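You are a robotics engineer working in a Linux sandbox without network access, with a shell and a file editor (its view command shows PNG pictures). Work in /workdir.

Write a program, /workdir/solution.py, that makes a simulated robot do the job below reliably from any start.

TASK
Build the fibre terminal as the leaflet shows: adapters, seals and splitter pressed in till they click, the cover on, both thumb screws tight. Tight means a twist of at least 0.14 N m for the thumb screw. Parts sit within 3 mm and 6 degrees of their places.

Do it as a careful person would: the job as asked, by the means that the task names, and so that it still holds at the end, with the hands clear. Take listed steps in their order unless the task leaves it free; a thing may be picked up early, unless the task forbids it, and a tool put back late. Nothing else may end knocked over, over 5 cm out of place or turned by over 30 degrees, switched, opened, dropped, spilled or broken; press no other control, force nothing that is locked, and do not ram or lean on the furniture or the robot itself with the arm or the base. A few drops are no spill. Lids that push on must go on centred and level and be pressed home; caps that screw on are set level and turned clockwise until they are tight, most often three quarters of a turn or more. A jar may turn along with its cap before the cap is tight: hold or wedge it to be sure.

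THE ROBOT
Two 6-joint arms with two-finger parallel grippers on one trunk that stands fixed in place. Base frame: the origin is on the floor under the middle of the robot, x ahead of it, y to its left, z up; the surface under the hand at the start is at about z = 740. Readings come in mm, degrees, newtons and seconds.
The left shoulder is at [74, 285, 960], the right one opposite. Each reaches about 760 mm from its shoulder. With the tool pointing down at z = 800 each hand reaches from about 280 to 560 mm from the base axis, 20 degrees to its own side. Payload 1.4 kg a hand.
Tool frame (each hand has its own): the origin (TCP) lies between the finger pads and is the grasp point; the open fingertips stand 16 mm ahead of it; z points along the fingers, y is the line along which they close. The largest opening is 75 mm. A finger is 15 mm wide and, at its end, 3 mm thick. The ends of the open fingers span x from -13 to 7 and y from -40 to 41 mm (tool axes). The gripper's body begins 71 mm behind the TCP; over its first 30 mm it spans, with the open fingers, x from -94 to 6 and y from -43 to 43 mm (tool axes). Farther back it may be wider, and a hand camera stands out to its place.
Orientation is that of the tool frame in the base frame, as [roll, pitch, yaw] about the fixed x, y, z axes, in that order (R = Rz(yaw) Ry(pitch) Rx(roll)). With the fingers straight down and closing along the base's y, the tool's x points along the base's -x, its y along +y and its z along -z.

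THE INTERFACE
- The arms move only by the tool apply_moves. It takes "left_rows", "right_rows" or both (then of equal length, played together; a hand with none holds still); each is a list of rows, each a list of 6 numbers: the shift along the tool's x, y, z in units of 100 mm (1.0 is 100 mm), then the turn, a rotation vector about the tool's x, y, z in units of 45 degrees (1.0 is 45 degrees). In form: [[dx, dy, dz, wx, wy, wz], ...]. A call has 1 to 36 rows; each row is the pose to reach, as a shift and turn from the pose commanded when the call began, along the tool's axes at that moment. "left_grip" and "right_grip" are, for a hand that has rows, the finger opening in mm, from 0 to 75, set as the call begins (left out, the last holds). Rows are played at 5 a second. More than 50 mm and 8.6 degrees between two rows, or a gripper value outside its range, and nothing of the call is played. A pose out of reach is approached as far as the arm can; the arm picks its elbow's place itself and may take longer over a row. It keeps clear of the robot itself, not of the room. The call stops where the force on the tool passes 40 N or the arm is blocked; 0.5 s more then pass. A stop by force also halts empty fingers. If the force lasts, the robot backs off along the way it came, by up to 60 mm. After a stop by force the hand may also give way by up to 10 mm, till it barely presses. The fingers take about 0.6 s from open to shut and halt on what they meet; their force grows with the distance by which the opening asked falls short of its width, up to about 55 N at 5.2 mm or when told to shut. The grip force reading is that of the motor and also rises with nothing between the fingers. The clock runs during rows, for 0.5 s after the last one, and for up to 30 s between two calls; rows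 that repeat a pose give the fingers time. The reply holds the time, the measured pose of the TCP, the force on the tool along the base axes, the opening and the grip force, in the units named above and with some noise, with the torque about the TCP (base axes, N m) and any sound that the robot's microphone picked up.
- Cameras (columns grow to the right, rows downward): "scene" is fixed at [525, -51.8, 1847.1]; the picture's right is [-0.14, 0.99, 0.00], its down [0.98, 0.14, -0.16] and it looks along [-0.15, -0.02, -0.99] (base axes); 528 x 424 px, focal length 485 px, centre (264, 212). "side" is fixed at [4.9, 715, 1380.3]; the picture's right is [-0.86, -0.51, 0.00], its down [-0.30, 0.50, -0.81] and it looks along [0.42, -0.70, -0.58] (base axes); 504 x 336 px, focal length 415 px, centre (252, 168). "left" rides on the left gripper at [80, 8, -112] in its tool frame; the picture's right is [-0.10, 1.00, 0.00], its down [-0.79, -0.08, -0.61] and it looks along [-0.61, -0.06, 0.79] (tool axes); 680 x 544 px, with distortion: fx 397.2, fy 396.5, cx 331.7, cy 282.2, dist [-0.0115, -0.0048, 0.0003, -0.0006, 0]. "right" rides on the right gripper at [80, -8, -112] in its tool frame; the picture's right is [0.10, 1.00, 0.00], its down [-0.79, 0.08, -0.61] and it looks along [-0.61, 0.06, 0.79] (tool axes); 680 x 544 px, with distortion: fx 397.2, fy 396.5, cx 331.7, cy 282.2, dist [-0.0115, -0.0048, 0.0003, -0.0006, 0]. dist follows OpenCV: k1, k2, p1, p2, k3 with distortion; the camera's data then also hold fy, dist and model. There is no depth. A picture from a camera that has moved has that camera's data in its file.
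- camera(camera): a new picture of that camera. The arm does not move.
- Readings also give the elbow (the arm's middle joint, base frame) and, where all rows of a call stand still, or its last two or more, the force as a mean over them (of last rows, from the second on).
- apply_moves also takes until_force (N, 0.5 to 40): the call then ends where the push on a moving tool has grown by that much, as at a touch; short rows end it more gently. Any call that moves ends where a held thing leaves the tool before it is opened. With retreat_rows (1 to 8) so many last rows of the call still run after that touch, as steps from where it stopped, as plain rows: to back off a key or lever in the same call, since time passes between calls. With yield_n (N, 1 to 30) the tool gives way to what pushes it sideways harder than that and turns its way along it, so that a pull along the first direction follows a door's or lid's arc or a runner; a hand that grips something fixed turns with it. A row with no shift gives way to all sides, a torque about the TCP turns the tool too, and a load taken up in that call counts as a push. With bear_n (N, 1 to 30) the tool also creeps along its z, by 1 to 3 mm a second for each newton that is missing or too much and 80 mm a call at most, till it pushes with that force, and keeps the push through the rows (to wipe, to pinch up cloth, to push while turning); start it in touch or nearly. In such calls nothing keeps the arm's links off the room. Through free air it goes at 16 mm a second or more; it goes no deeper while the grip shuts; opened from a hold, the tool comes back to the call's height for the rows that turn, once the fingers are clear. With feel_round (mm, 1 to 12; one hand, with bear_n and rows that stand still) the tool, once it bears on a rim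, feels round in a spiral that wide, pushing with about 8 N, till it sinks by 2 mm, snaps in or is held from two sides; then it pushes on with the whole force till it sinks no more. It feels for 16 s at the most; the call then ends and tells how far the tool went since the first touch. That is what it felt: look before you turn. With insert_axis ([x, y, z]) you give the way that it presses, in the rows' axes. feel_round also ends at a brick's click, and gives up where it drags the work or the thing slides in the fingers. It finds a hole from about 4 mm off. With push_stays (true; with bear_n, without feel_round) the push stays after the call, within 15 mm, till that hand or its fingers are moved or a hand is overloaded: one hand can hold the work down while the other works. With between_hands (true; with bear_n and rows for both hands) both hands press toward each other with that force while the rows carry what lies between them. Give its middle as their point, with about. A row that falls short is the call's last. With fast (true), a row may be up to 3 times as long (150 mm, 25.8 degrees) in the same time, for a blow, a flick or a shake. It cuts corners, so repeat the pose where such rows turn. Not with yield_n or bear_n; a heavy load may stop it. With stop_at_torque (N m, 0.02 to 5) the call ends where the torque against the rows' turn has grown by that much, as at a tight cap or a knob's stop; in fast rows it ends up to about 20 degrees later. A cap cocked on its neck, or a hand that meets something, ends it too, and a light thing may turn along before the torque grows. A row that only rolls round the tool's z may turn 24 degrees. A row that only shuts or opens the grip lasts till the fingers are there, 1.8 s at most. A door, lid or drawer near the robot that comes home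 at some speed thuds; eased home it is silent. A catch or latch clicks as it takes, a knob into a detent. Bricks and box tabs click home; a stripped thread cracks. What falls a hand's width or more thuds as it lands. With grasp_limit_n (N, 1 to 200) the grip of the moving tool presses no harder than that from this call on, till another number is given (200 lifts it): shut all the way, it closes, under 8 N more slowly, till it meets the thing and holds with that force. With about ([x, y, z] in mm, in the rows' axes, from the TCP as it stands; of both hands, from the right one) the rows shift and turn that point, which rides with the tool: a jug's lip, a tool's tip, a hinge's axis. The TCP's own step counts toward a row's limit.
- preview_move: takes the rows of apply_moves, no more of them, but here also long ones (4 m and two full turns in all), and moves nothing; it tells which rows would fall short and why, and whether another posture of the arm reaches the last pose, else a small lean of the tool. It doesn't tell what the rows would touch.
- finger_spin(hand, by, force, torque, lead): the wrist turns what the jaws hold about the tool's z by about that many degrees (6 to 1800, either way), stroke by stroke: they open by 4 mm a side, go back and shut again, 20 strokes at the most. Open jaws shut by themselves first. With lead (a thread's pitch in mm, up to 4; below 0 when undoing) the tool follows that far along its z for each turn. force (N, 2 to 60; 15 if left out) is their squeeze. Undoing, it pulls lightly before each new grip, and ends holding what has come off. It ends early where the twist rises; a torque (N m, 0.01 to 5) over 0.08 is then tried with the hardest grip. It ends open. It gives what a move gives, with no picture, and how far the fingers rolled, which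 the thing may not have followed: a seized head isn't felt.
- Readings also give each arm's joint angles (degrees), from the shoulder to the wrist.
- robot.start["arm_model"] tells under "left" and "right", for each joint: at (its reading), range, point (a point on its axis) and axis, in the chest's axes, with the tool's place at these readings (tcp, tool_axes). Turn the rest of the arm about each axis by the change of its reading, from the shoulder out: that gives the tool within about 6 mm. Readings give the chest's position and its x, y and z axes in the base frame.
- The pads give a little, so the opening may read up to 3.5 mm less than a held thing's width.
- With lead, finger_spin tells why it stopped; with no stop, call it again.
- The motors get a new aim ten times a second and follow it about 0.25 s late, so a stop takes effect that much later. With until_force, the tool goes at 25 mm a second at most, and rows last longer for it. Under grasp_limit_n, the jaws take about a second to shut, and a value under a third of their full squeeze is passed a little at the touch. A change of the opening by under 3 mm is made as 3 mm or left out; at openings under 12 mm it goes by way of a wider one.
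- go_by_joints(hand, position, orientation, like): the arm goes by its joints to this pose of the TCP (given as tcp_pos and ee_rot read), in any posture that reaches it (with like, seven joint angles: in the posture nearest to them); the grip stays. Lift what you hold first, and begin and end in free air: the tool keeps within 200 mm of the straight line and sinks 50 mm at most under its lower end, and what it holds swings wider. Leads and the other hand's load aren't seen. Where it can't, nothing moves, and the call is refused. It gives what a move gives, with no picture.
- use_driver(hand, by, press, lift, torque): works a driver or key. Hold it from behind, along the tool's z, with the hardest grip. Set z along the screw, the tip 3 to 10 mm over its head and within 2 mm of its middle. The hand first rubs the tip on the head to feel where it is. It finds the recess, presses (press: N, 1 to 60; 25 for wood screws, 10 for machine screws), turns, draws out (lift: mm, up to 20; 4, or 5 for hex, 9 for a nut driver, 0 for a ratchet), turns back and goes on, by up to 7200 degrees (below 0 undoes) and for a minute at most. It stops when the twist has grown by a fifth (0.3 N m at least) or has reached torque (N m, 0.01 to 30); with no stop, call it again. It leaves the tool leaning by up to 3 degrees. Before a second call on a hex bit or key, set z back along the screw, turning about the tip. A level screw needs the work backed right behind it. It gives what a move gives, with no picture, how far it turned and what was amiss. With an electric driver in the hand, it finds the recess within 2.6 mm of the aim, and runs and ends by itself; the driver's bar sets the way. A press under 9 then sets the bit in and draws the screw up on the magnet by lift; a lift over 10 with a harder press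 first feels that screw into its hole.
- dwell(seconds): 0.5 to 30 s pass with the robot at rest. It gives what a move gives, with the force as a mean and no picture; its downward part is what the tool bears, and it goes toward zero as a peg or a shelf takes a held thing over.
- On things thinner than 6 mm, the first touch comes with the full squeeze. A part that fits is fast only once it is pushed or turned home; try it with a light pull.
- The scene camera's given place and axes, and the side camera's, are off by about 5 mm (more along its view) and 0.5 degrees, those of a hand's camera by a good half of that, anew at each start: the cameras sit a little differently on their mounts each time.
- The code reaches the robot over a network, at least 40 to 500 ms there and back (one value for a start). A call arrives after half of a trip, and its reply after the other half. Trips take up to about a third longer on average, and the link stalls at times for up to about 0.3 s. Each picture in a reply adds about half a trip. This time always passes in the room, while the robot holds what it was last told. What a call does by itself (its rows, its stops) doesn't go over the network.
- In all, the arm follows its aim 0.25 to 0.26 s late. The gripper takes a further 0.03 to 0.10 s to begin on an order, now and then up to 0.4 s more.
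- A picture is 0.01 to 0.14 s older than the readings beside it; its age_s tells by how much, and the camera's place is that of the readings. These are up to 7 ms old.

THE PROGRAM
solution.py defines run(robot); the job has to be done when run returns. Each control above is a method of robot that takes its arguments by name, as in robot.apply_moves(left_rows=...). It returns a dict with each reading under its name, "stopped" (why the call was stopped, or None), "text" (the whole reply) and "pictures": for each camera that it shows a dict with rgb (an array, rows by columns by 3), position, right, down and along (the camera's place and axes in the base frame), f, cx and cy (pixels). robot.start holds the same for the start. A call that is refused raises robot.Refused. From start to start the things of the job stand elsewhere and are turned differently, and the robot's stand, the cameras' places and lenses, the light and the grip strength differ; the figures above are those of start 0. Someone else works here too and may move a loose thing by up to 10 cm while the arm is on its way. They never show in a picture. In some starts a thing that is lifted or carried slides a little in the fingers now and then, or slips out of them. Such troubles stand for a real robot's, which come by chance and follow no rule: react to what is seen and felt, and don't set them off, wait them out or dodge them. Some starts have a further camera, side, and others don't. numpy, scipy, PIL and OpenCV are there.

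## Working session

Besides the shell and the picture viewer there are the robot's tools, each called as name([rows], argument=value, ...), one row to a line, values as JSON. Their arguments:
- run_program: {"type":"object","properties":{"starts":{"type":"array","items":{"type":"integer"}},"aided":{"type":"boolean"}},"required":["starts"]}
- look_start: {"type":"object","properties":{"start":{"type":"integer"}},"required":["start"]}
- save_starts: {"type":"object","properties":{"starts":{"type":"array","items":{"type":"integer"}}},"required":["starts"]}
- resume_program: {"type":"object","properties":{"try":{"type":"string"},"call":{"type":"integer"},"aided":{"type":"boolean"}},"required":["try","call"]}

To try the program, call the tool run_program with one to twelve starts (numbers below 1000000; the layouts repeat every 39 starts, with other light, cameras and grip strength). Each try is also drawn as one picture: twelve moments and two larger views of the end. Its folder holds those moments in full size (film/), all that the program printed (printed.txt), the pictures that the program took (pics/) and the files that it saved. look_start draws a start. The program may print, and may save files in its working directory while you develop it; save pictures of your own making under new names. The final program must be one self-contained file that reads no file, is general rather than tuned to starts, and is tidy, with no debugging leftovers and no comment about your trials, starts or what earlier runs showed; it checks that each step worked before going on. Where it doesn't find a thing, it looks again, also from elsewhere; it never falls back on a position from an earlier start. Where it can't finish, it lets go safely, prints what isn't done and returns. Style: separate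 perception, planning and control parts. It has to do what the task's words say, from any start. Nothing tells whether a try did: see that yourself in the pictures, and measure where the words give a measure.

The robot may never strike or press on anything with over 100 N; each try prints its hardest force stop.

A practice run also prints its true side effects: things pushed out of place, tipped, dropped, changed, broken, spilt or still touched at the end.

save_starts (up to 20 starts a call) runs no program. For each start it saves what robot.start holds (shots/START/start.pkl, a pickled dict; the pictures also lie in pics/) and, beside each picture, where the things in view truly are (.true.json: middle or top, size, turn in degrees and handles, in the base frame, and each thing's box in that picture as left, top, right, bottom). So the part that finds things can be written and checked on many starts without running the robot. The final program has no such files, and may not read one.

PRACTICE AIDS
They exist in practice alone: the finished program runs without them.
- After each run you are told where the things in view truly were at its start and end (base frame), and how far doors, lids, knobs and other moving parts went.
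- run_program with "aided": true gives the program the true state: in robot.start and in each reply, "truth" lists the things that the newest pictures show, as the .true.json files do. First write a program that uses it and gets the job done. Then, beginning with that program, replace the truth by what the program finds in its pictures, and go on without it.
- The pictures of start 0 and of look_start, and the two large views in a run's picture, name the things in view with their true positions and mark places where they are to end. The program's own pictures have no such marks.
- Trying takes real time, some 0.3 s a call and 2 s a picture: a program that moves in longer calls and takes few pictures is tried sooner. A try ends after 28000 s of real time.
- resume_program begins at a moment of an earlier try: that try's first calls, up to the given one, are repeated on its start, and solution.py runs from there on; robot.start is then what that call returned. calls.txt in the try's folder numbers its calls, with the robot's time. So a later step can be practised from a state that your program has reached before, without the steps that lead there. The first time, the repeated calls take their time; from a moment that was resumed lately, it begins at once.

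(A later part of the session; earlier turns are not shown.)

```bash
cd /workdir; cat src/a_geometry.py src/b_shape.py src/c_edges.py
```

```text
import itertools
from dataclasses import dataclass, replace
from functools import cached_property

import cv2
import numpy as np
from scipy.spatial.transform import Rotation

# =============================================================================
# Geometry. Poses are 4 x 4 matrices, in mm; angles are in degrees.
# =============================================================================

X, Y, Z = np.eye(3)


def unit(v):
    v = np.asarray(v, float)
    return v / np.maximum(np.linalg.norm(v, axis=-1, keepdims=True), 1e-12)


def frame(rotation=None, origin=(0, 0, 0)):
    pose = np.eye(4)
    if rotation is not None:
        pose[:3, :3] = rotation
    pose[:3, 3] = origin
    return pose


def shift(x=0.0, y=0.0, z=0.0):
    return frame(None, (x, y, z))


def turn(axis, angle):
    """Pose of a turn about the x (0), y (1) or z (2) axis."""
    c, s = np.cos(np.radians(angle)), np.sin(np.radians(angle))
    i, j = (axis + 1) % 3, (axis + 2) % 3
    pose = np.eye(4)
    pose[i, i], pose[i, j], pose[j, i], pose[j, j] = c, -s, s, c
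    return pose


def planar(x, y, z, yaw):
    return shift(x, y, z) @ turn(2, yaw)


def inverse(pose):
    return frame(pose[:3, :3].T, -pose[:3, :3].T @ pose[:3, 3])


def carry(pose, points):
    return np.asarray(points, float) @ pose[:3, :3].T + pose[:3, 3]


def from_twist(twist):
    """Pose from three shifts and a rotation vector."""
    return frame(cv2.Rodrigues(np.radians(np.asarray(twist[3:], float)))[0], twist[:3])


def to_twist(pose):
    return np.r_[pose[:3, 3], Rotation.from_matrix(pose[:3, :3]).as_rotvec(degrees=True)]


def twist_map(pose):
    """Matrix that takes a small twist in the frame `pose` into the parent frame."""
    rot, p = pose[:3, :3], pose[:3, 3]
    lever = np.radians(np.cross(p, rot.T).T)
    return np.block([[rot, lever], [np.zeros((3, 3)), rot]])


def spread(sigmas, about=None):
    """Covariance of a twist with these deviations, given in the frame `about`."""
    cov = np.diag(np.square(np.asarray(sigmas, float)))
    if about is None:
        return cov
    jac = twist_map(about)
    return jac @ cov @ jac.T


def blend(a, b, share):
    return a @ from_twist(to_twist(inverse(a) @ b) * share)


def gap(a, b):
    """Distance and angle between two poses."""
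    twist = to_twist(inverse(a) @ b)
    return np.linalg.norm(twist[:3]), np.linalg.norm(twist[3:])


def heading(vector):
    return np.degrees(np.arctan2(vector[1], vector[0]))


def wrap(angle, period=360.0):
    return (angle + period / 2) % period - period / 2


def angle_between(a, b):
    return np.degrees(np.arccos(np.clip(unit(a) @ unit(b), -1, 1)))


def raised(pose, height):
    return shift(z=height) @ pose


def corners(low, high):
    return np.array(list(itertools.product(*zip(low, high))), float)


def lattice(low, high, spacing):
    """Points that fill a box, at most `spacing` apart."""
    ticks = [np.linspace(a, b, int(np.ceil(abs(b - a) / spacing)) + 1) for a, b in zip(low, high)]
    return np.stack(np.meshgrid(*ticks, indexing="ij"), -1).reshape(-1, len(ticks))


def turns(count):
    """A stack of this many evenly spaced turns about z."""
    return np.array([turn(2, 360 * k / count) for k in range(count)])
# =============================================================================
# Shapes: edges to look for, and the solids that hide them
# =============================================================================

TABLE_COLOUR = (145, 148, 156)


class Shape:
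    """Edge samples of a thing in its own frame.

    by_hue: only changes of hue count. creases: edges between two faces in view count.
    hollow: edges that are seen against the thing's own inside count.
    """

    def __init__(self, colour, spacing, by_hue=False, creases=True, hollow=False):
        self.colour, self.spacing = colour, spacing
        self.by_hue, self.creases, self.hollow = by_hue, creases, hollow
        self.runs, self.boxes, self.rods, self.outlines = [], [], [], []
        self.table = None

    def _add(self, points, *columns):
        columns = [np.broadcast_to(np.asarray(c, float), points.shape) for c in columns]
        self.runs.append(np.stack([points, *columns]))

    def _edge(self, points, tangents, normal_a, normal_b):
        cos = np.sum(normal_a * normal_b, -1, keepdims=True)
        self._add(points, tangents, normal_a, normal_b, unit(cos * normal_a - normal_b),
                  unit(cos * normal_b - normal_a), self.colour, self.colour)

    def _line(self, start, end):
        start, end = np.array(start, float), np.array(end, float)
        count = max(1, round(np.linalg.norm(end - start) / self.spacing))
        return start + np.outer((np.arange(count) + 0.5) / count, end - start), unit(end - start)

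    def _round(self, radius):
        count = 4 * max(3, round(radius * 1.6 / self.spacing))
        angles = (np.arange(count) + 0.5) * 2 * np.pi / count
        return np.c_[np.cos(angles), np.sin(angles), np.zeros(count)]

    def crease(self, start, end, normal_a, normal_b):
        """A straight convex edge between two faces."""
        self._edge(*self._line(start, end), unit(normal_a), unit(normal_b))

    def rim(self, corners, height, outward=1):
        """The edges of a top face along an anticlockwise path; outward is -1 round an opening."""
        for a, b in zip(corners, corners[1:]):
            self.crease((*a, height), (*b, height), Z, outward * unit([b[1] - a[1], a[0] - b[0], 0]))

    def border(self, corners, height, inside, outside):
        """A change of colour on a top face, round an anticlockwise path."""
        for a, b in zip(corners, corners[1:]):
            points, tangent = self._line((*a, height), (*b, height))
            self._add(points, tangent, Z, Z, np.cross(Z, tangent), -np.cross(Z, tangent), inside, outside)

    def circle(self, x, y, height, radius, outward=1):
        """The round edge of a top face; outward is -1 round an opening."""
        radial = self._round(radius)
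        self._edge(np.array([x, y, height]) + radius * radial, np.cross(Z, radial), Z, outward * radial)

    def spot(self, face, radius, inside, outside):
        """A round change of colour about the z axis of the frame `face`."""
        radial, normal = self._round(radius) @ face[:3, :3].T, face[:3, 2]
        self._add(face[:3, 3] + radius * radial, np.cross(normal, radial), normal, normal,
                  -radial, radial, inside, outside)

    def solid(self, low, high):
        self.boxes.append((low, high))

    def rod(self, x, y, bottom, top, radius):
        self.rods.append((x, y, bottom, top, radius))

    def prism(self, layers):
        """A convex solid with its edges, from upright rectangles (z, x0, y0, x1, y1), lowest first."""
        rings = [np.array([(*corner, z) for corner in rectangle(*box)], float) for z, *box in layers]
        sides = [unit(np.cross(low[1:] - low[:-1], high[:-1] - low[:-1])) for low, high in zip(rings, rings[1:])]
        faces = [np.tile(-Z, (4, 1)), *sides, np.tile(Z, (4, 1))]
        for level, k in itertools.product(range(len(rings)), range(4)):
            self.crease(rings[level][k], rings[level][k + 1], faces[level + 1][k], faces[level][k])
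            if level:
                self.crease(rings[level - 1][k], rings[level][k], faces[level][k], faces[level][k - 1])
        self.solid(np.min(rings, (0, 1)), np.max(rings, (0, 1)))

    def block(self, low, high):
        self.prism([(z, *low[:2], *high[:2]) for z in (low[2], high[2])])

    def lathe(self, profile, x=0.0, y=0.0):
        """A convex round solid with its edges, from (radius, z) pairs, lowest first."""
        slopes = [(0, -1), *((b[1] - a[1], a[0] - b[0]) for a, b in zip(profile, profile[1:])), (0, 1)]
        for (radius, z), below, above in zip(profile, slopes, slopes[1:]):
            radial = self._round(radius)
            normals = [unit(out * radial + up * Z) for out, up in (above, below)]
            self._edge(np.array([x, y, z]) + radius * radial, np.cross(Z, radial), *normals)
        for (radius, bottom), (next_radius, top) in zip(profile, profile[1:]):
            self.rod(x, y, bottom, top, min(radius, next_radius))
            if radius == next_radius:
                self.outlines.append((x, y, bottom, top, radius))

    @cached_property
    def hulls(self):
        """The corners of each solid."""
        ring = turns(12)[:, :3, 0]
        drums = [np.concatenate([[x, y, z] + radius * ring for z in (bottom, top)])
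                 for x, y, bottom, top, radius in self.rods]
        return [corners(*box) for box in self.boxes] + drums

    def samples(self, eye):
        """Points, tangents, both faces' normals, both inward directions and both colours."""
        if self.table is None:
            self.table = np.concatenate(self.runs, 1)
        parts = [self.table]
        for x, y, bottom, top, radius in self.outlines:
            away = np.array([eye[0] - x, eye[1] - y, 0])
            cos = min(radius / max(np.linalg.norm(away), 1e-6), 1.0)
            for side in (-1, 1):
                radial = cos * unit(away) + side * np.sqrt(1 - cos ** 2) * np.cross(Z, unit(away))
                points = self._line((x, y, bottom), (x, y, top))[0] + radius * radial
                columns = (Z, unit(away), -unit(away), -radial, -radial, self.colour, self.colour)
                parts.append(np.stack([points, *(np.broadcast_to(c, points.shape) for c in columns)]))
        return np.concatenate(parts, 1)

    def blocks(self, points, rays, skin=0.25):
        """Which rays from these points run into the shape's own solids."""
        rays = np.where(np.abs(rays) < 1e-6, 1e-6, rays)
        hit = np.zeros(len(points), bool)
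        if self.boxes:
            boxes = np.array(self.boxes, float)
            a = (boxes[:, 0] + skin - points[:, None]) / rays[:, None]
            b = (boxes[:, 1] - skin - points[:, None]) / rays[:, None]
            hit |= np.any(np.maximum(np.minimum(a, b).max(2), 1.0) < np.maximum(a, b).min(2), 1)
        for x, y, bottom, top, radius in self.rods:
            offset, flat = points[:, :2] - [x, y], np.sum(rays[:, :2] ** 2, 1)
            nearest = -np.sum(offset * rays[:, :2], 1) / flat
            inside = nearest ** 2 - (np.sum(offset ** 2, 1) - (radius - skin) ** 2) / flat
            half = np.sqrt(np.maximum(inside, 0))
            a, b = (bottom + skin - points[:, 2]) / rays[:, 2], (top - skin - points[:, 2]) / rays[:, 2]
            enter = np.maximum(np.maximum(nearest - half, np.minimum(a, b)), 1.0)
            hit |= enter < np.minimum(nearest + half, np.maximum(a, b))
        return hit


def rectangle(x0, y0, x1, y1):
    return [(x0, y0), (x1, y0), (x1, y1), (x0, y1), (x0, y0)]
# =============================================================================
# Perception: fitting edge models to pictures
# =============================================================================


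class View:
    """One picture with its lens, and a mask of what the hand hides in it."""

    def __init__(self, picture):
        self.rgb = np.asarray(picture["rgb"], np.float32)
        self.smooth = cv2.GaussianBlur(self.rgb, (0, 0), 0.6)
        self.focal = np.array([picture["f"], picture.get("fy", picture["f"])], float)
        self.centre = np.array([picture["cx"], picture["cy"]], float) - 0.5
        self.lens = np.array(picture.get("dist", np.zeros(5)), float)
        axes = np.column_stack([picture["right"], picture["down"], picture["along"]])
        u, _, vt = np.linalg.svd(axes)
        self.pose = frame(u @ vt, picture["position"])
        self.hidden = np.zeros(self.rgb.shape[:2], np.uint8)

    def project(self, points):
        """Pixels of points given in the camera's frame."""
        xy = points[..., :2] / np.maximum(points[..., 2:], 1.0)
        x, y = xy[..., 0], xy[..., 1]
        r2 = np.minimum(x * x + y * y, 3.0)
        k1, k2, p1, p2, k3 = self.lens
        radial = 1 + r2 * (k1 + r2 * (k2 + r2 * k3))
        bent = np.stack([x * radial + 2 * p1 * x * y + p2 * (r2 + 2 * x * x),
                         y * radial + p1 * (r2 + 2 * y * y) + 2 * p2 * x * y], -1)
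        return bent * self.focal + self.centre

    def hide(self, points, border=3, mask=None):
        """Mask the convex outline of points given in the camera's frame."""
        mask = self.hidden if mask is None else mask
        hull = cv2.convexHull(np.clip(self.project(points), -3000, 3000).round().astype(np.int32))
        cv2.fillConvexPoly(mask, hull, 1)
        if border:
            cv2.polylines(mask, [hull], True, 1, 2 * border + 1)

    def shows(self, pixels, mask=None, border=4):
        mask = self.hidden if mask is None else mask
        rows, cols = mask.shape
        inside = np.all((pixels >= border) & (pixels < [cols - border, rows - border]), -1)
        at = np.clip(pixels.round().astype(int), 0, [cols - 1, rows - 1])
        return inside & (mask[at[..., 1], at[..., 0]] == 0)

    def colours(self, pixels):
        grid = np.asarray(pixels, np.float32).reshape(len(pixels), -1, 2)
        found = cv2.remap(self.smooth, grid, None, cv2.INTER_LINEAR, borderMode=cv2.BORDER_REPLICATE)
        return found.reshape(*np.shape(pixels)[:-1], 3)


@dataclass
class Edges:
    """Edge samples of a shape as one camera sees them."""
    points: np.ndarray
    tangents: np.ndarray
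    inward: np.ndarray
    contrast: np.ndarray
    index: np.ndarray

    def only(self, keep):
        return Edges(*(a[keep] for a in (self.points, self.tangents, self.inward, self.contrast, self.index)))

    def in_picture(self, view, pose):
        """Points in the camera's frame, their pixels, and the normals toward each edge's own face."""
        points = carry(pose, self.points)
        pixels = view.project(points)
        along = unit(view.project(points + 0.2 * self.tangents @ pose[:3, :3].T) - pixels)
        normals = np.c_[-along[:, 1], along[:, 0]]
        side = view.project(points + 0.2 * self.inward @ pose[:3, :3].T) - pixels
        return points, pixels, normals * np.where(np.sum(side * normals, 1) < 0, -1, 1)[:, None]


def visible_edges(view, shape, pose, mask=None):
    """The edges of `shape` at `pose` (in the camera's frame) that show, with the colour step due at each."""
    eye = inverse(pose)[:3, 3]
    up = pose[:3, :3].T @ view.pose[2, :3]
    points, tangents, normal_a, normal_b, inward_a, inward_b, colour_a, colour_b = shape.samples(eye)
    sight = unit(eye - points)
    facing_a, facing_b = np.sum(normal_a * sight, 1), np.sum(normal_b * sight, 1)
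    front_a, front_b = facing_a > 0, facing_b > 0
    lit_a = colour_a * (0.68 + 0.32 * normal_a @ up)[:, None]
    lit_b = colour_b * (0.68 + 0.32 * normal_b @ up)[:, None]
    own = np.where(front_a[:, None], lit_a, lit_b)
    other = np.where((front_a & front_b)[:, None], lit_b, TABLE_COLOUR)
    inward = np.where(front_a[:, None], inward_a, inward_b)
    step = own - other
    if shape.by_hue:
        step -= step.mean(1, keepdims=True)
    grazing = front_a & front_b & (np.minimum(facing_a, facing_b) < 0.12)
    keep = (front_a | front_b) & ~grazing & (np.linalg.norm(step, axis=1) > 7)
    if not shape.creases:
        keep &= (front_a != front_b) | np.all(normal_a == normal_b, 1)
    keep &= np.abs(np.sum(tangents * sight, 1)) < 0.95
    in_camera = carry(pose, points)
    keep &= (in_camera[:, 2] > 30) & view.shows(view.project(in_camera), mask)
    keep[keep] = ~shape.blocks(points[keep], sight[keep])
    if not shape.hollow:
        outline = keep & (front_a != front_b)
        keep[outline] = ~shape.blocks(points[outline], -sight[outline])
    return Edges(points, tangents, inward, unit(step), np.arange(len(points))).only(keep)


def edge_responses(view, pixels, normals, contrast, offsets):
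    """Strength of the due colour step at offsets along each normal, in [0, 1), and its raw size."""
    along = np.c_[normals[:, 1], -normals[:, 0]]
    line = pixels[:, None] + offsets[None, :, None] * normals[:, None]
    colours = sum(view.colours(line + k * along[:, None]) for k in (-1.2, 0, 1.2)) / 3
    slope = np.gradient(np.einsum("nkc,nc->nk", colours, contrast), offsets, axis=1)
    relative = np.maximum(slope, 0) / (colours.mean(2) + 25)
    return relative / (relative + 0.025), slope


def match_edges(view, pixels, normals, contrast, reach):
    """Offset along each normal to the likeliest edge within `reach` pixels, and its strength."""
    offsets = np.arange(-np.ceil(reach) - 1, np.ceil(reach) + 1.1, 0.5)
    strength, slope = edge_responses(view, pixels, normals, contrast, offsets)
    peak = (slope[:, 1:-1] >= slope[:, :-2]) & (slope[:, 1:-1] > slope[:, 2:])
    nearness = np.exp(-0.5 * (offsets[1:-1] / (0.6 * reach + 0.5)) ** 2)
    merit = peak * strength[:, 1:-1] ** 2 * nearness
    best, rows = merit.argmax(1) + 1, np.arange(len(pixels))
    before, at, after = (slope[rows, best + k] for k in (-1, 0, 1))
    fine = np.clip(0.5 * (before - after) / np.minimum(before - 2 * at + after, -1e-6), -0.5, 0.5)
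    return offsets[best] + 0.5 * fine, np.where(merit.max(1) > 0, strength[rows, best], 0)


def edge_jacobian(view, pose, edges, points, normals):
    """How far each edge moves along its normal per unit of the shape's own twist."""
    lens = np.c_[normals * view.focal, -np.sum(normals * view.focal * points[:, :2], 1) / points[:, 2]]
    by_shift = (lens / points[:, 2:]) @ pose[:3, :3]
    return np.c_[by_shift, np.radians(np.cross(edges.points, by_shift))]


@dataclass
class Fit:
    pose: np.ndarray
    cov: np.ndarray
    quality: float
    count: int


def refine(view, shape, start, prior, cov, reaches=(4, 2.5, 1.5, 1.5), mask=None):
    """Pull the shape's pose from `start` onto the picture's edges, held by the prior and its covariance."""
    pose, belief = start, np.linalg.inv(cov)
    for reach in reaches:
        edges = visible_edges(view, shape, pose, mask)
        if len(edges.points) < 12:
            return Fit(prior, cov, 0.0, 0)
        _, pixels, normals = edges.in_picture(view, pose)
        offsets, strength = match_edges(view, pixels, normals, edges.contrast, reach)
        found = pixels + offsets[:, None] * normals
        noise = 0.35 * np.sqrt(max(len(pixels) / 25, 1))
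        for _ in range(4):
            points = carry(pose, edges.points)
            miss = np.sum((found - view.project(points)) * normals, 1)
            weight = strength ** 2 / (1 + (miss / (0.35 * reach)) ** 2) / noise ** 2
            jac = edge_jacobian(view, pose, edges, points, normals)
            info = jac.T @ (jac * weight[:, None]) + belief
            pull = jac.T @ (weight * miss) - belief @ to_twist(inverse(prior) @ pose)
            pose = pose @ from_twist(np.linalg.solve(info, pull))
    quality = np.mean(np.minimum(strength / 0.5, 1) * np.exp(-0.5 * (miss / 0.8) ** 2))
    return Fit(pose, np.linalg.inv(info), float(quality), len(miss))


def slide(view, shape, pose, reach, mask=None, keep=1):
    """The best few poses that shift the shape in the picture by up to `reach` pixels, with their scores."""
    edges = visible_edges(view, shape, pose, mask)
    if len(edges.points) < 12:
        return []
    edges = edges.only(np.linspace(0, len(edges.points) - 1, min(len(edges.points), 220)).astype(int))
    _, pixels, normals = edges.in_picture(view, pose)
    reach = int(np.ceil(reach))
    span = int(np.ceil(reach * 1.42)) + 1
    strength, _ = edge_responses(view, pixels, normals, edges.contrast, np.arange(-span, span + 1.0))
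    strength = cv2.dilate(strength.astype(np.float32), np.ones((1, 3), np.uint8))
    steps = np.arange(-reach, reach + 0.1, 1.0 if reach < 15 else 2.0)
    moves = np.stack(np.meshgrid(steps, steps), -1)
    across = (moves @ normals.T).round().astype(int) + span
    score = strength[np.arange(len(pixels)), across].mean(-1).astype(np.float32)
    tops = np.argwhere(score >= cv2.dilate(score, np.ones((5, 5), np.uint8)))
    tops = sorted(map(tuple, tops), key=lambda at: -score[at])[:keep]
    middle = carry(pose, edges.points.mean(0))
    found = []
    for at in tops:
        target = middle + np.r_[moves[at] / view.focal * middle[2], 0]
        swing = np.degrees(np.cross(unit(middle), unit(target)))
        found.append((float(score[at]), from_twist(np.r_[0, 0, 0, swing]) @ pose))
    return found


def search(view, shape, guesses, cov, reach, mask=None, tries=3):
    """Best fit from any of the guessed poses, each of which may be `reach` pixels off."""
    keep = 1 if len(guesses) > 8 else 2
    starts = [(score, pose, guess) for guess in guesses for score, pose in slide(view, shape, guess, reach, mask, keep)]
    starts.sort(key=lambda start: -start[0])
    fits = [refine(view, shape, pose, guess, cov, (6, 4, 2.5, 1.5, 1.5), mask) for _, pose, guess in starts[:tries]]
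    return max(fits, key=lambda fit: fit.quality, default=Fit(guesses[0], cov, 0.0, 0))
```

```bash
cd /workdir; cat src/d_things.py src/e_kinematics.py src/f_calibration.py
```

```text
# =============================================================================
# The things of the job, each in its own frame with z up as it is fitted
# =============================================================================

CREAM, DARK, WHITE, BLACK = (225, 215, 190), (70, 65, 50), (228, 226, 224), (42, 42, 42)
GREEN, BLUE, ORANGE, YELLOW, BRASS = (45, 165, 90), (55, 95, 185), (220, 100, 25), (215, 200, 45), (150, 115, 45)
PANE, GREY = (125, 143, 158), (62, 62, 66)

TABLE, WALL_TOP, CASE_FLOOR = 740.0, 37.0, 4.0
SLOTS, NOTCHES, POSTS = (-54, -18, 18, 54), (-60, 60), (-68, 68)


def notched_wall(shape, centres, half_width, bottom, outer, inner):
    """A long wall of the case between y = outer and y = inner, with openings in its top."""
    low, high = sorted((outer, inner))
    out = np.sign(outer) * Y
    shape.solid((-95, low, 0), (95, high, bottom))
    ends = [-95, *(centre + side * half_width for centre in centres for side in (-1, 1)), 95]
    for a, b in zip(ends[::2], ends[1::2]):
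        shape.solid((a, low, 0), (b, high, WALL_TOP))
        shape.crease((a, outer, WALL_TOP), (b, outer, WALL_TOP), Z, out)
        shape.crease((max(a, -92), inner, WALL_TOP), (min(b, 92), inner, WALL_TOP), Z, -out)
    for centre in centres:
        shape.crease((centre - half_width, outer, bottom), (centre + half_width, outer, bottom), Z, out)
        for side in (-1, 1):
            x = centre + side * half_width
            shape.crease((x, outer, bottom), (x, outer, WALL_TOP), -side * X, out)


def case_shape():
    shape = Shape(CREAM, 3.0, hollow=True)
    notched_wall(shape, SLOTS, 6.8, 27, -70, -60)
    notched_wall(shape, NOTCHES, 7.5, 20.4, 70, 67)
    for side in (-1, 1):
        shape.solid((min(side * 92, side * 95), -70, 0), (max(side * 92, side * 95), 70, WALL_TOP))
        shape.crease((side * 95, -70, WALL_TOP), (side * 95, 70, WALL_TOP), Z, side * X)
        shape.crease((side * 92, -60, WALL_TOP), (side * 92, 67, WALL_TOP), Z, -side * X)
        for end in (-1, 1):
            shape.crease((side * 95, end * 70, 0), (side * 95, end * 70, WALL_TOP), side * X, end * Y)
        shape.circle(side * 68, 0, 23.1, 9)
        shape.rod(side * 68, 0, 0, 23.1, 9)
    shape.solid((-95, -70, 0), (95, 70, CASE_FLOOR))
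    shape.solid((-38.4, 21.6, 0), (38.4, 50.4, 10.9))
    shape.rim(rectangle(-38.4, 21.6, 38.4, 50.4), 10.9)
    shape.rim(rectangle(-35.3, 24.7, 35.3, 47.3), 10.9, -1)
    shape.spacing = 2.0
    shape.circle(-24, -14, 21.9, 3.4)
    shape.rod(-24, -14, 0, 21.9, 3.4)
    shape.circle(34, -14, 11.9, 14.45)
    shape.circle(34, -14, 11.9, 10.4, -1)
    shape.rod(34, -14, 0, 11.9, 14.45)
    shape.spacing = 1.25
    for x in POSTS:
        shape.circle(x, 0, WALL_TOP, 5.9)
        shape.spot(shift(x, 0, WALL_TOP), 2.65, DARK, CREAM)
        shape.rod(x, 0, 0, WALL_TOP, 5.9)
    for centre, side in itertools.product(SLOTS, (-1, 1)):
        mouth, end = centre + side * 7.3, centre + side * 11.35
        groove = [(mouth, -66.77), (end, -66.77), (end, -63.25), (mouth, -63.25)]
        shape.border(groove[::side], WALL_TOP, DARK, CREAM)
    return shape


def adapter_shape():
    shape = Shape(GREEN, 1.0, by_hue=True)
    shape.block((-6.5, -13.7, 0), (6.5, 13.7, 9.3))
    shape.block((-10.8, -1.45, 0), (-6.5, 1.45, 9))
    shape.block((6.5, -1.45, 0), (10.8, 1.45, 9))
    return shape


def seal_shape():
    shape = Shape(BLACK, 1.0, creases=False)
    for low, high in ((1.85, 6.65), (-6.65, -1.85)):
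        shape.prism([(0, -9.8, low + 1.2, 9.8, high - 1.2), (1.15, -10.9, low, 10.9, high),
                     (16.45, -10.9, low, 10.9, high)])
    shape.solid((-7, -3, 1), (7, 3, 16.45))
    for side in (-1, 1):
        shape.spot(shift(0, side * 6.65, 8.03) @ turn(0, -90 * side), 5, (70, 70, 70), BLACK)
    return shape


def screw_shape():
    shape = Shape(BRASS, 1.0, by_hue=True, creases=False)
    shape.lathe([(9.95, 18.4), (11.4, 19.85), (11.4, 28.55), (9.95, 30)])
    shape.lathe([(4.5, 13.4), (5.7, 14.6), (5.7, 18.9)])
    shape.lathe([(0.85, 0), (2.15, 1.3), (2.15, 14.5)])
    return shape


def splitter_shape():
    shape = Shape(BLUE, 2.0, by_hue=True)
    shape.block((-35, -11, 0), (35, 11, 15.5))
    shape.border(rectangle(-18.05, -7.05, 18.05, 7.05), 15.5, WHITE, BLUE)
    return shape


def capsule_shape():
    shape = Shape(ORANGE, 1.2, by_hue=True, creases=False)
    shape.lathe([(9, 0), (10, 1), (10, 17), (9, 18)])
    shape.spot(shift(z=18), 5.5, WHITE, ORANGE)
    return shape


def spool_shape():
    shape = Shape(GREY, 2.0, creases=False)
    shape.lathe([(22.5, 0), (22.5, 2)])
    shape.lathe([(22.5, 16), (22.5, 18)])
    shape.rod(0, 0, 0, 18, 22.5)
    shape.spot(shift(z=18), 18, YELLOW, GREY)
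    return shape


def deck_shape():
    shape = Shape(WHITE, 3.0, hollow=True)
    shape.rim(rectangle(-82, -26, 82, 26), 12)
    shape.rim(rectangle(-79, -23, 79, 23), 12, -1)
    shape.solid((-82, -26, 0), (82, 26, 3.5))
    for side in (-1, 1):
        shape.solid((side * 80.5 - 1.5, -26, 0), (side * 80.5 + 1.5, 26, 12))
        shape.solid((-82, side * 24.5 - 1.5, 0), (82, side * 24.5 + 1.5, 12))
        for end in (-1, 1):
            shape.crease((side * 82, end * 26, 0), (side * 82, end * 26, 12), side * X, end * Y)
    shape.spacing = 1.5
    for x in POSTS:
        shape.spot(shift(x, 0, 3.5), 6.8, (140, 140, 145), WHITE)
    return shape


def cover_shape():
    shape = Shape((240, 230, 205), 4.0, hollow=True)
    shape.rim(rectangle(-95, -70, 95, 70), 12.1)
    shape.border(rectangle(-85, -60, 85, 60), 12.1, PANE, shape.colour)
    shape.spacing = 2.0
    shape.rim(rectangle(-19, -4, 19, 4), 35)
    shape.solid((-19, -4, 12.1), (19, 4, 35))
    shape.solid((-22, -7, 12.1), (22, 7, 31))
    shape.solid((-95, -70, 0), (95, 70, 12.1))
    for x in POSTS:
        shape.spot(shift(x, 0, 12.1), 3, (105, 115, 125), PANE)
    return shape


def holder_shape():
    shape = Shape(GREY, 2.0)
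    shape.block((-45, -16, 0), (45, 16, 3))
    for x in (-26, 26):
        shape.lathe([(8, 3), (8, 18.7)], x)
        shape.spot(shift(x, 0, 18.7), 2.9, (20, 20, 20), GREY)
    return shape


def finger_shape(opening):
    """The outline of both fingers in the tool frame, as the hand's camera sees them."""
    shape = Shape((50, 50, 50), 1.5)
    for side in (-1, 1):
        def on_finger(x, out, z):
            return x, side * (opening / 2 + out), z

        outer = [on_finger(6.07, 3.06, 13.8), on_finger(6.53, 7.43, -12.66), on_finger(7.18, 19, -42)]
        inner = [on_finger(-5.64, 0.44, 16.14), on_finger(-18.84, 0.44, 1.46), on_finger(-45.44, 0.44, -42)]
        for a, b in zip(outer, outer[1:]):
            shape.crease(a, b, X, unit([-0.5, side, 0.6]))
        for a, b in zip(inner, inner[1:]):
            shape.crease(a, b, -side * Y, unit([-1, 0, 1]))
        shape.crease(on_finger(5.07, 0.44, 16.14), inner[0], -side * Y, Z)
        shape.spacing = 0.25
        shape.crease(on_finger(6.07, 0.2, 14.49), on_finger(6.07, 1.2, 14.49), X, Z)
        shape.spacing = 1.5
    return shape


@dataclass(frozen=True)
class Rest:
    """A way for a thing to lie: rolled about its x, with its middle this high, alike after 360 / twins degrees."""
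    roll: int
    height: float
    twins: int
    stable: bool = True


class Kind:
    """A kind of thing; its first rest is the upright one.

    A small thing is known by the area of its paint. A large one is known by its pattern: rectangles
    from the middle outward (half length, half width), each painted (1) or not (-1).
    """

    def __init__(self, name, count, shape, rests, paint, area=None, pattern=None):
        self.name, self.count, self.shape, self.rests = name, count, shape, rests
        self.paint, self.area, self.pattern = paint, area, pattern
        self.points = np.concatenate(shape.hulls)

    def lying(self, rest):
        """The thing's pose over the spot where it lies."""
        return shift(z=rest.height) @ turn(0, rest.roll) @ shift(z=-self.rests[0].height)


CASE = Kind("case", 1, case_shape(), [Rest(0, 20, 1)], "cream", pattern=[(97, 72, 1), (120, 95, -1)])
COVER = Kind("cover", 1, cover_shape(), [Rest(0, 11, 2)], "pale", pattern=[(82, 57, -1), (96, 71, 1), (110, 85, -1)])
DECK = Kind("deck", 1, deck_shape(), [Rest(0, 9, 2)], "white", pattern=[(82, 26, 1), (96, 40, -1)])
HOLDER = Kind("holder", 1, holder_shape(), [Rest(0, 3, 2)], "black", pattern=[(45, 16, 1), (57, 28, -1)])
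ADAPTER = Kind("adapter", 4, adapter_shape(), [Rest(0, 4.65, 2)], "green", (200, 1000))
SPOOL = Kind("spool", 1, spool_shape(), [Rest(0, 9, 24)], "yellow", (450, 2200))
CAPSULE = Kind("capsule", 1, capsule_shape(), [Rest(0, 9, 24), Rest(90, 10, 1), Rest(180, 9, 24)], "orange", (130, 900))
SPLITTER = Kind("splitter", 1, splitter_shape(), [Rest(0, 7.75, 2), Rest(90, 11, 1), Rest(180, 7.75, 2)],
                "blue", (500, 3400))
SCREW = Kind("screw", 2, screw_shape(), [Rest(0, 24.2, 24, stable=False), Rest(90, 10.7, 1), Rest(180, 5.8, 24)],
             "brass", (120, 1000))
SEAL = Kind("seal", 2, seal_shape(), [Rest(0, 8.2, 2), Rest(90, 6.65, 1), Rest(180, 8.25, 2)], "black", (150, 1000))
LOOSE_KINDS = (COVER, ADAPTER, SPOOL, CAPSULE, SPLITTER, SCREW, DECK, HOLDER, SEAL)


@dataclass(eq=False)
class Thing:
    """A thing on a spot: a level frame under its middle. Doubt is in mm; quality is that of its last fit."""
    kind: Kind
    rest: Rest
    spot: np.ndarray
    doubt: float = 0.0
    quality: float = 1.0

    @property
    def pose(self):
        return self.spot @ self.kind.lying(self.rest)

    @property
    def middle(self):
        return carry(self.spot, (0, 0, self.rest.height))

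    @property
    def points(self):
        return carry(self.pose, self.kind.points)

    def become(self, other):
        """Take over a newer sighting, in whichever of its alike turns is nearest to the old one."""
        old, new = heading(self.spot[:3, 0]), heading(other.spot[:3, 0])
        if other.rest == self.rest:
            new = old + (wrap(new - old, 360 / self.rest.twins) if self.rest.twins <= 2 else 0)
        self.rest, self.spot = other.rest, planar(*other.spot[:3, 3], new)
        self.doubt, self.quality = other.doubt, other.quality

    def at(self, pose):
        """The same thing on the spot that belongs to this pose."""
        spot = pose @ inverse(self.kind.lying(self.rest))
        x, y, z = carry(spot, (0, 0, self.rest.height))
        return replace(self, spot=planar(x, y, z - self.rest.height, heading(spot[:3, 0])))


@dataclass(frozen=True, eq=False)
class Seat:
    """Where a part belongs in the case, and how it goes in.

    mouth: the height over the seat at which the part enters. play: how exactly it must be aimed in x and y.
    lead, toe: it enters leaning by so many degrees, with the point so far along its x first.
    """
    kind: Kind
    place: np.ndarray
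    mouth: float
    play: tuple = (0.3, 0.3)
    lead: float = 0.0
    toe: float = 0.0
    clicks: bool = False


# The leaflet's steps, in their order.
STEPS = (
    [Seat(ADAPTER, shift(x, -65, 27.5), 9.5, (1.0, 0.15), 15, 10.8, True) for x in SLOTS],
    [Seat(SEAL, shift(x, 68.5, 20.4), 16.6, (0.4, 0.3), clicks=True) for x in NOTCHES],
    [Seat(CAPSULE, shift(34, -14, 4), 8)],
    [Seat(SPOOL, shift(-24, -14, 4.3), 17.6)],
    [Seat(SPLITTER, shift(0, 36, 5.8), 5.1, (1.0, 0.15), 4, 35, True)],
    [Seat(DECK, shift(0, 0, 23.4), 13.6)],
    [Seat(COVER, shift(0, 0, 30.5), 6.5)],
    [Seat(SCREW, shift(x, 0, 33), 9.6) for x in POSTS],
)


def seats_of(kind):
    return next(step for step in STEPS if step[0].kind is kind)
# =============================================================================
# Kinematics. Joint vectors hold the six moving joints, shoulder first.
# =============================================================================

SIDES = {"left": -1, "right": 1}
JOINT_LOW = np.array([-148.0, -88, 18, -88, 2, -118])
JOINT_HIGH = np.array([173.0, 118, 150, 88, 178, 118])
JOINT_STIFFNESS = np.array([80.0, 80, 80, 10, 10, 10])  # N m a radian
UPPER_ARM, FOREARM, WRIST, TOOL = 264.0, (245.0, 60.0), 74.0, (44.0, 166.3)


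def shoulder(hand):
    return np.array([60.0, -300.0 * SIDES[hand], 960.0])


def joint_frames(hand, joints):
    """The frame after each joint, and last the tool's."""
    side = SIDES[hand]
    links = (shift(*shoulder(hand)) @ turn(2, side * joints[0]),
             shift(20) @ turn(1, joints[1]),
             shift(z=UPPER_ARM) @ turn(1, joints[2] - 90),
             shift(FOREARM[0], 0, FOREARM[1]) @ turn(1, joints[3] - 90),
             shift(z=-WRIST) @ turn(0, side * (90 - joints[4])),
             turn(2, -side * joints[5]),
             shift(-TOOL[0], 0, -TOOL[1]) @ turn(1, 180))
    return list(itertools.accumulate(links, np.matmul))


def forward(hand, joints):
    return joint_frames(hand, joints)[-1]


def jacobian(hand, joints, point=(0, 0, 0)):
    """Shift of a point of the tool and turn of the tool, in base axes, per degree of each joint."""
    *frames, tool = joint_frames(hand, joints)
    side = SIDES[hand]
    axes = np.array([sign * at[:3, axis] for at, axis, sign
                     in zip(frames, (2, 1, 1, 1, 0, 2), (side, 1, 1, 1, -side, -side))])
    levers = carry(tool, point) - np.array([at[:3, 3] for at in frames])
    return np.r_[np.radians(np.cross(axes, levers)).T, axes.T]


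def backward(hand, poses):
    """Joint angles for one tool pose or a stack of them; beyond reach the elbow reads as overstretched."""
    side, axes = SIDES[hand], poses[..., :3, :3] * [-1, 1, -1]
    wrist = poses[..., :3, 3] + axes @ [TOOL[0], 0, TOOL[1]] - shoulder(hand)
    swing = np.arctan2(wrist[..., 1], wrist[..., 0])
    cos, sin = np.cos(swing)[..., None], np.sin(swing)[..., None]
    ahead, across = cos * axes[..., 0, :] + sin * axes[..., 1, :], cos * axes[..., 1, :] - sin * axes[..., 0, :]
    pitch = np.arctan2(ahead[..., 2], axes[..., 2, 2])
    lean, roll = -np.arcsin(np.clip(across[..., 2], -1, 1)), np.arctan2(across[..., 0], across[..., 1])
    out = np.hypot(wrist[..., 0], wrist[..., 1]) + WRIST * np.sin(pitch) - 20
    up, forearm = wrist[..., 2] + WRIST * np.cos(pitch), np.hypot(*FOREARM)
    stretch = (out ** 2 + up ** 2 - UPPER_ARM ** 2 - forearm ** 2) / (2 * UPPER_ARM * forearm)
    bend = np.arccos(np.clip(stretch, -1, 1))
    lift = np.arctan2(out, up) - np.arctan2(forearm * np.sin(bend), UPPER_ARM + forearm * np.cos(bend))
    elbow = bend + np.arctan2(FOREARM[1], FOREARM[0]) - np.maximum(stretch - 1, 0)
    return np.degrees(np.stack([side * swing, lift, elbow, pitch + np.pi - lift - elbow,
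                                np.pi / 2 - side * lean, -side * roll], -1))


def joint_room(joints):
    """Degrees left to the nearest joint limit."""
    return np.minimum(joints - JOINT_LOW, JOINT_HIGH - joints).min(-1)


def pointing_down(position, yaw=0.0, tilt=0.0):
    """Tool pose with the fingers down and the camera on the -x side, tilted away from it, then turned."""
    return planar(*position, yaw) @ turn(1, 180 - tilt)
# =============================================================================
# Perception: where the hands truly are
# =============================================================================

BACKLASH = np.array([0.15, 0.02, 0.04, 0.06, 0.03, 0.0])


def pose_error(pose, reference):
    """Shift and turn, in base axes, that lead from `reference` to `pose`."""
    swing = Rotation.from_matrix(pose[:3, :3] @ reference[:3, :3].T).as_rotvec(degrees=True)
    return np.r_[pose[:3, 3] - reference[:3, 3], swing]


class Calibration:
    """Kalman filter over the errors of both arms and the place of a landmark that lies on the table.

    An arm's errors are: joint offsets, a twist at the shoulder, a twist at the tool,
    the sag of three joints, and a rest that holds only near the posture of the last look.
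    """

    OFFSETS, SHOULDER, FLANGE, SAG, LOCAL = slice(0, 6), slice(6, 12), slice(12, 18), slice(18, 21), slice(21, 27)
    LANDMARK = np.arange(54, 57)
    LOCAL_SPREAD = np.array([0.05, 0.05, 0.05, 0.08, 0.08, 0.08])
    LOCAL_RANGE = 25.0
    SCATTER = (0.15, 0.15, 0.15, 0.04, 0.04, 0.04)

    def __init__(self):
        sigmas = np.r_[0.6, 1.0, 1.2, 3, 3, 3, 12, 12, 6, 0.2, 0.2, 0.2, 0.9, 0.5, 0.6, 0.1, 0.1, 0.1,
                       0.2, 0.35, 0.35, self.LOCAL_SPREAD]
        errors = np.zeros(len(sigmas))
        errors[self.SAG] = 0.3, 0.6, 1.0
        self.state, self.cov = np.r_[errors, errors, 0, 0, 0], spread(np.r_[sigmas, sigmas, 1, 1, 1])
        self.slots = {hand: k * len(errors) + np.arange(len(errors)) for k, hand in enumerate(SIDES)}
        self.last_look = {}
        for hand, side in SIDES.items():
            home = pointing_down((430, -100 * side, TABLE + 60))
            self.last_look[hand] = joints = backward(hand, home)
            self._update(self.slots[hand], lambda x: pose_error(self._tool(hand, joints, x), home)[:3],
                         spread([5, 5, 5]))

    def _tool(self, hand, joints, errors):
        bent = joints + errors[self.OFFSETS]
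        bent += errors[self.LOCAL] * np.exp(-np.linalg.norm(joints - self.last_look[hand]) / self.LOCAL_RANGE)
        bent[1:4] -= errors[self.SAG] * jacobian(hand, joints, (-44, 0, -120))[2, 1:4] / 5
        pivot = shoulder(hand)
        base = shift(*pivot) @ from_twist(errors[self.SHOULDER]) @ shift(*-pivot)
        return base @ forward(hand, bent) @ from_twist(errors[self.FLANGE])

    def _slopes(self, function, values):
        level = function(values)
        return level, np.column_stack([function(values + step) - level for step in 0.01 * np.eye(len(values))]) / 0.01

    def _update(self, slots, misfit, noise, gate=np.inf):
        """Iterated update toward misfit(state[slots]) = 0; refused where it is more than `gate` sigmas off."""
        state = self.state
        for _ in range(3):
            miss, slopes = self._slopes(misfit, state[slots])
            surprise = slopes @ (state - self.state)[slots] - miss
            cross = self.cov[:, slots] @ slopes.T
            weight = np.linalg.inv(slopes @ cross[slots] + noise)
            previous, state = state, self.state + cross @ weight @ surprise
            if np.abs(state - previous).max() < 0.5:
                break
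        if surprise @ weight @ surprise > gate ** 2:
            return False
        self.state, self.cov = state, self.cov - cross @ weight @ cross.T
        return True

    def tool(self, hand, joints):
        """True pose of the tool at these joint readings."""
        return self._tool(hand, joints, self.state[self.slots[hand]])

    def joints(self, hand, pose):
        """Joint readings at which the tool truly has this pose."""
        aim = pose
        for _ in range(4):
            joints = backward(hand, aim)
            aim = pose @ inverse(self.tool(hand, joints)) @ forward(hand, joints)
        return backward(hand, aim)

    def postures(self, hand, poses):
        """The same for a stack of poses, to within a degree."""
        errors, pivot = self.state[self.slots[hand]], shoulder(hand)
        base = shift(*pivot) @ from_twist(errors[self.SHOULDER]) @ shift(*-pivot)
        return backward(hand, inverse(base) @ poses @ inverse(from_twist(errors[self.FLANGE]))) - errors[self.OFFSETS]

    def place_landmark(self, pose, doubt):
        """Start the landmark afresh, with the deviations of its x, y and yaw."""
        self.state[self.LANDMARK] = *pose[:2, 3], heading(pose[:3, 0])
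        self.cov[self.LANDMARK], self.cov[:, self.LANDMARK] = 0, 0
        self.loosen(doubt)

    def loosen(self, doubt):
        """Allow for the landmark having moved by about this much in x, y and yaw."""
        self.cov[self.LANDMARK, self.LANDMARK] += np.square(doubt)

    @property
    def landmark(self):
        x, y, yaw = self.state[self.LANDMARK]
        return planar(x, y, TABLE, yaw)

    def _arrive(self, hand, joints):
        """Carry the local part of an arm's errors over to a new posture."""
        kept = np.exp(-np.linalg.norm(joints - self.last_look[hand]) / self.LOCAL_RANGE)
        local = self.slots[hand][self.LOCAL]
        self.state[local] *= kept
        self.cov[local] *= kept
        self.cov[:, local] *= kept
        self.cov[local, local] += (1 - kept ** 2) * self.LOCAL_SPREAD ** 2
        self.last_look[hand] = joints

    def _sight(self, hand, joints):
        """The slots that a look depends on, and the landmark's pose in the tool frame as a function of them."""
        self._arrive(hand, joints)
        slots = np.r_[self.slots[hand], self.LANDMARK]
        return slots, lambda x: inverse(self._tool(hand, joints, x[:-3])) @ planar(x[-3], x[-2], TABLE, x[-1])

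    def expect(self, hand, joints):
        """The landmark's pose in the tool frame, and the covariance of its own twist."""
        slots, sight = self._sight(hand, joints)
        pose = sight(self.state[slots])
        _, slopes = self._slopes(lambda x: to_twist(inverse(pose) @ sight(x)), self.state[slots])
        return pose, slopes @ self.cov[np.ix_(slots, slots)] @ slopes.T + spread(self.SCATTER, inverse(pose))

    def observe(self, hand, joints, pose, cov, gate=np.inf):
        """Take in that the landmark was seen at `pose` in the tool frame. Tells whether that was credible."""
        slots, sight = self._sight(hand, joints)
        return self._update(slots, lambda x: to_twist(inverse(pose) @ sight(x)),
                            cov + spread(self.SCATTER, inverse(pose)), gate)
```

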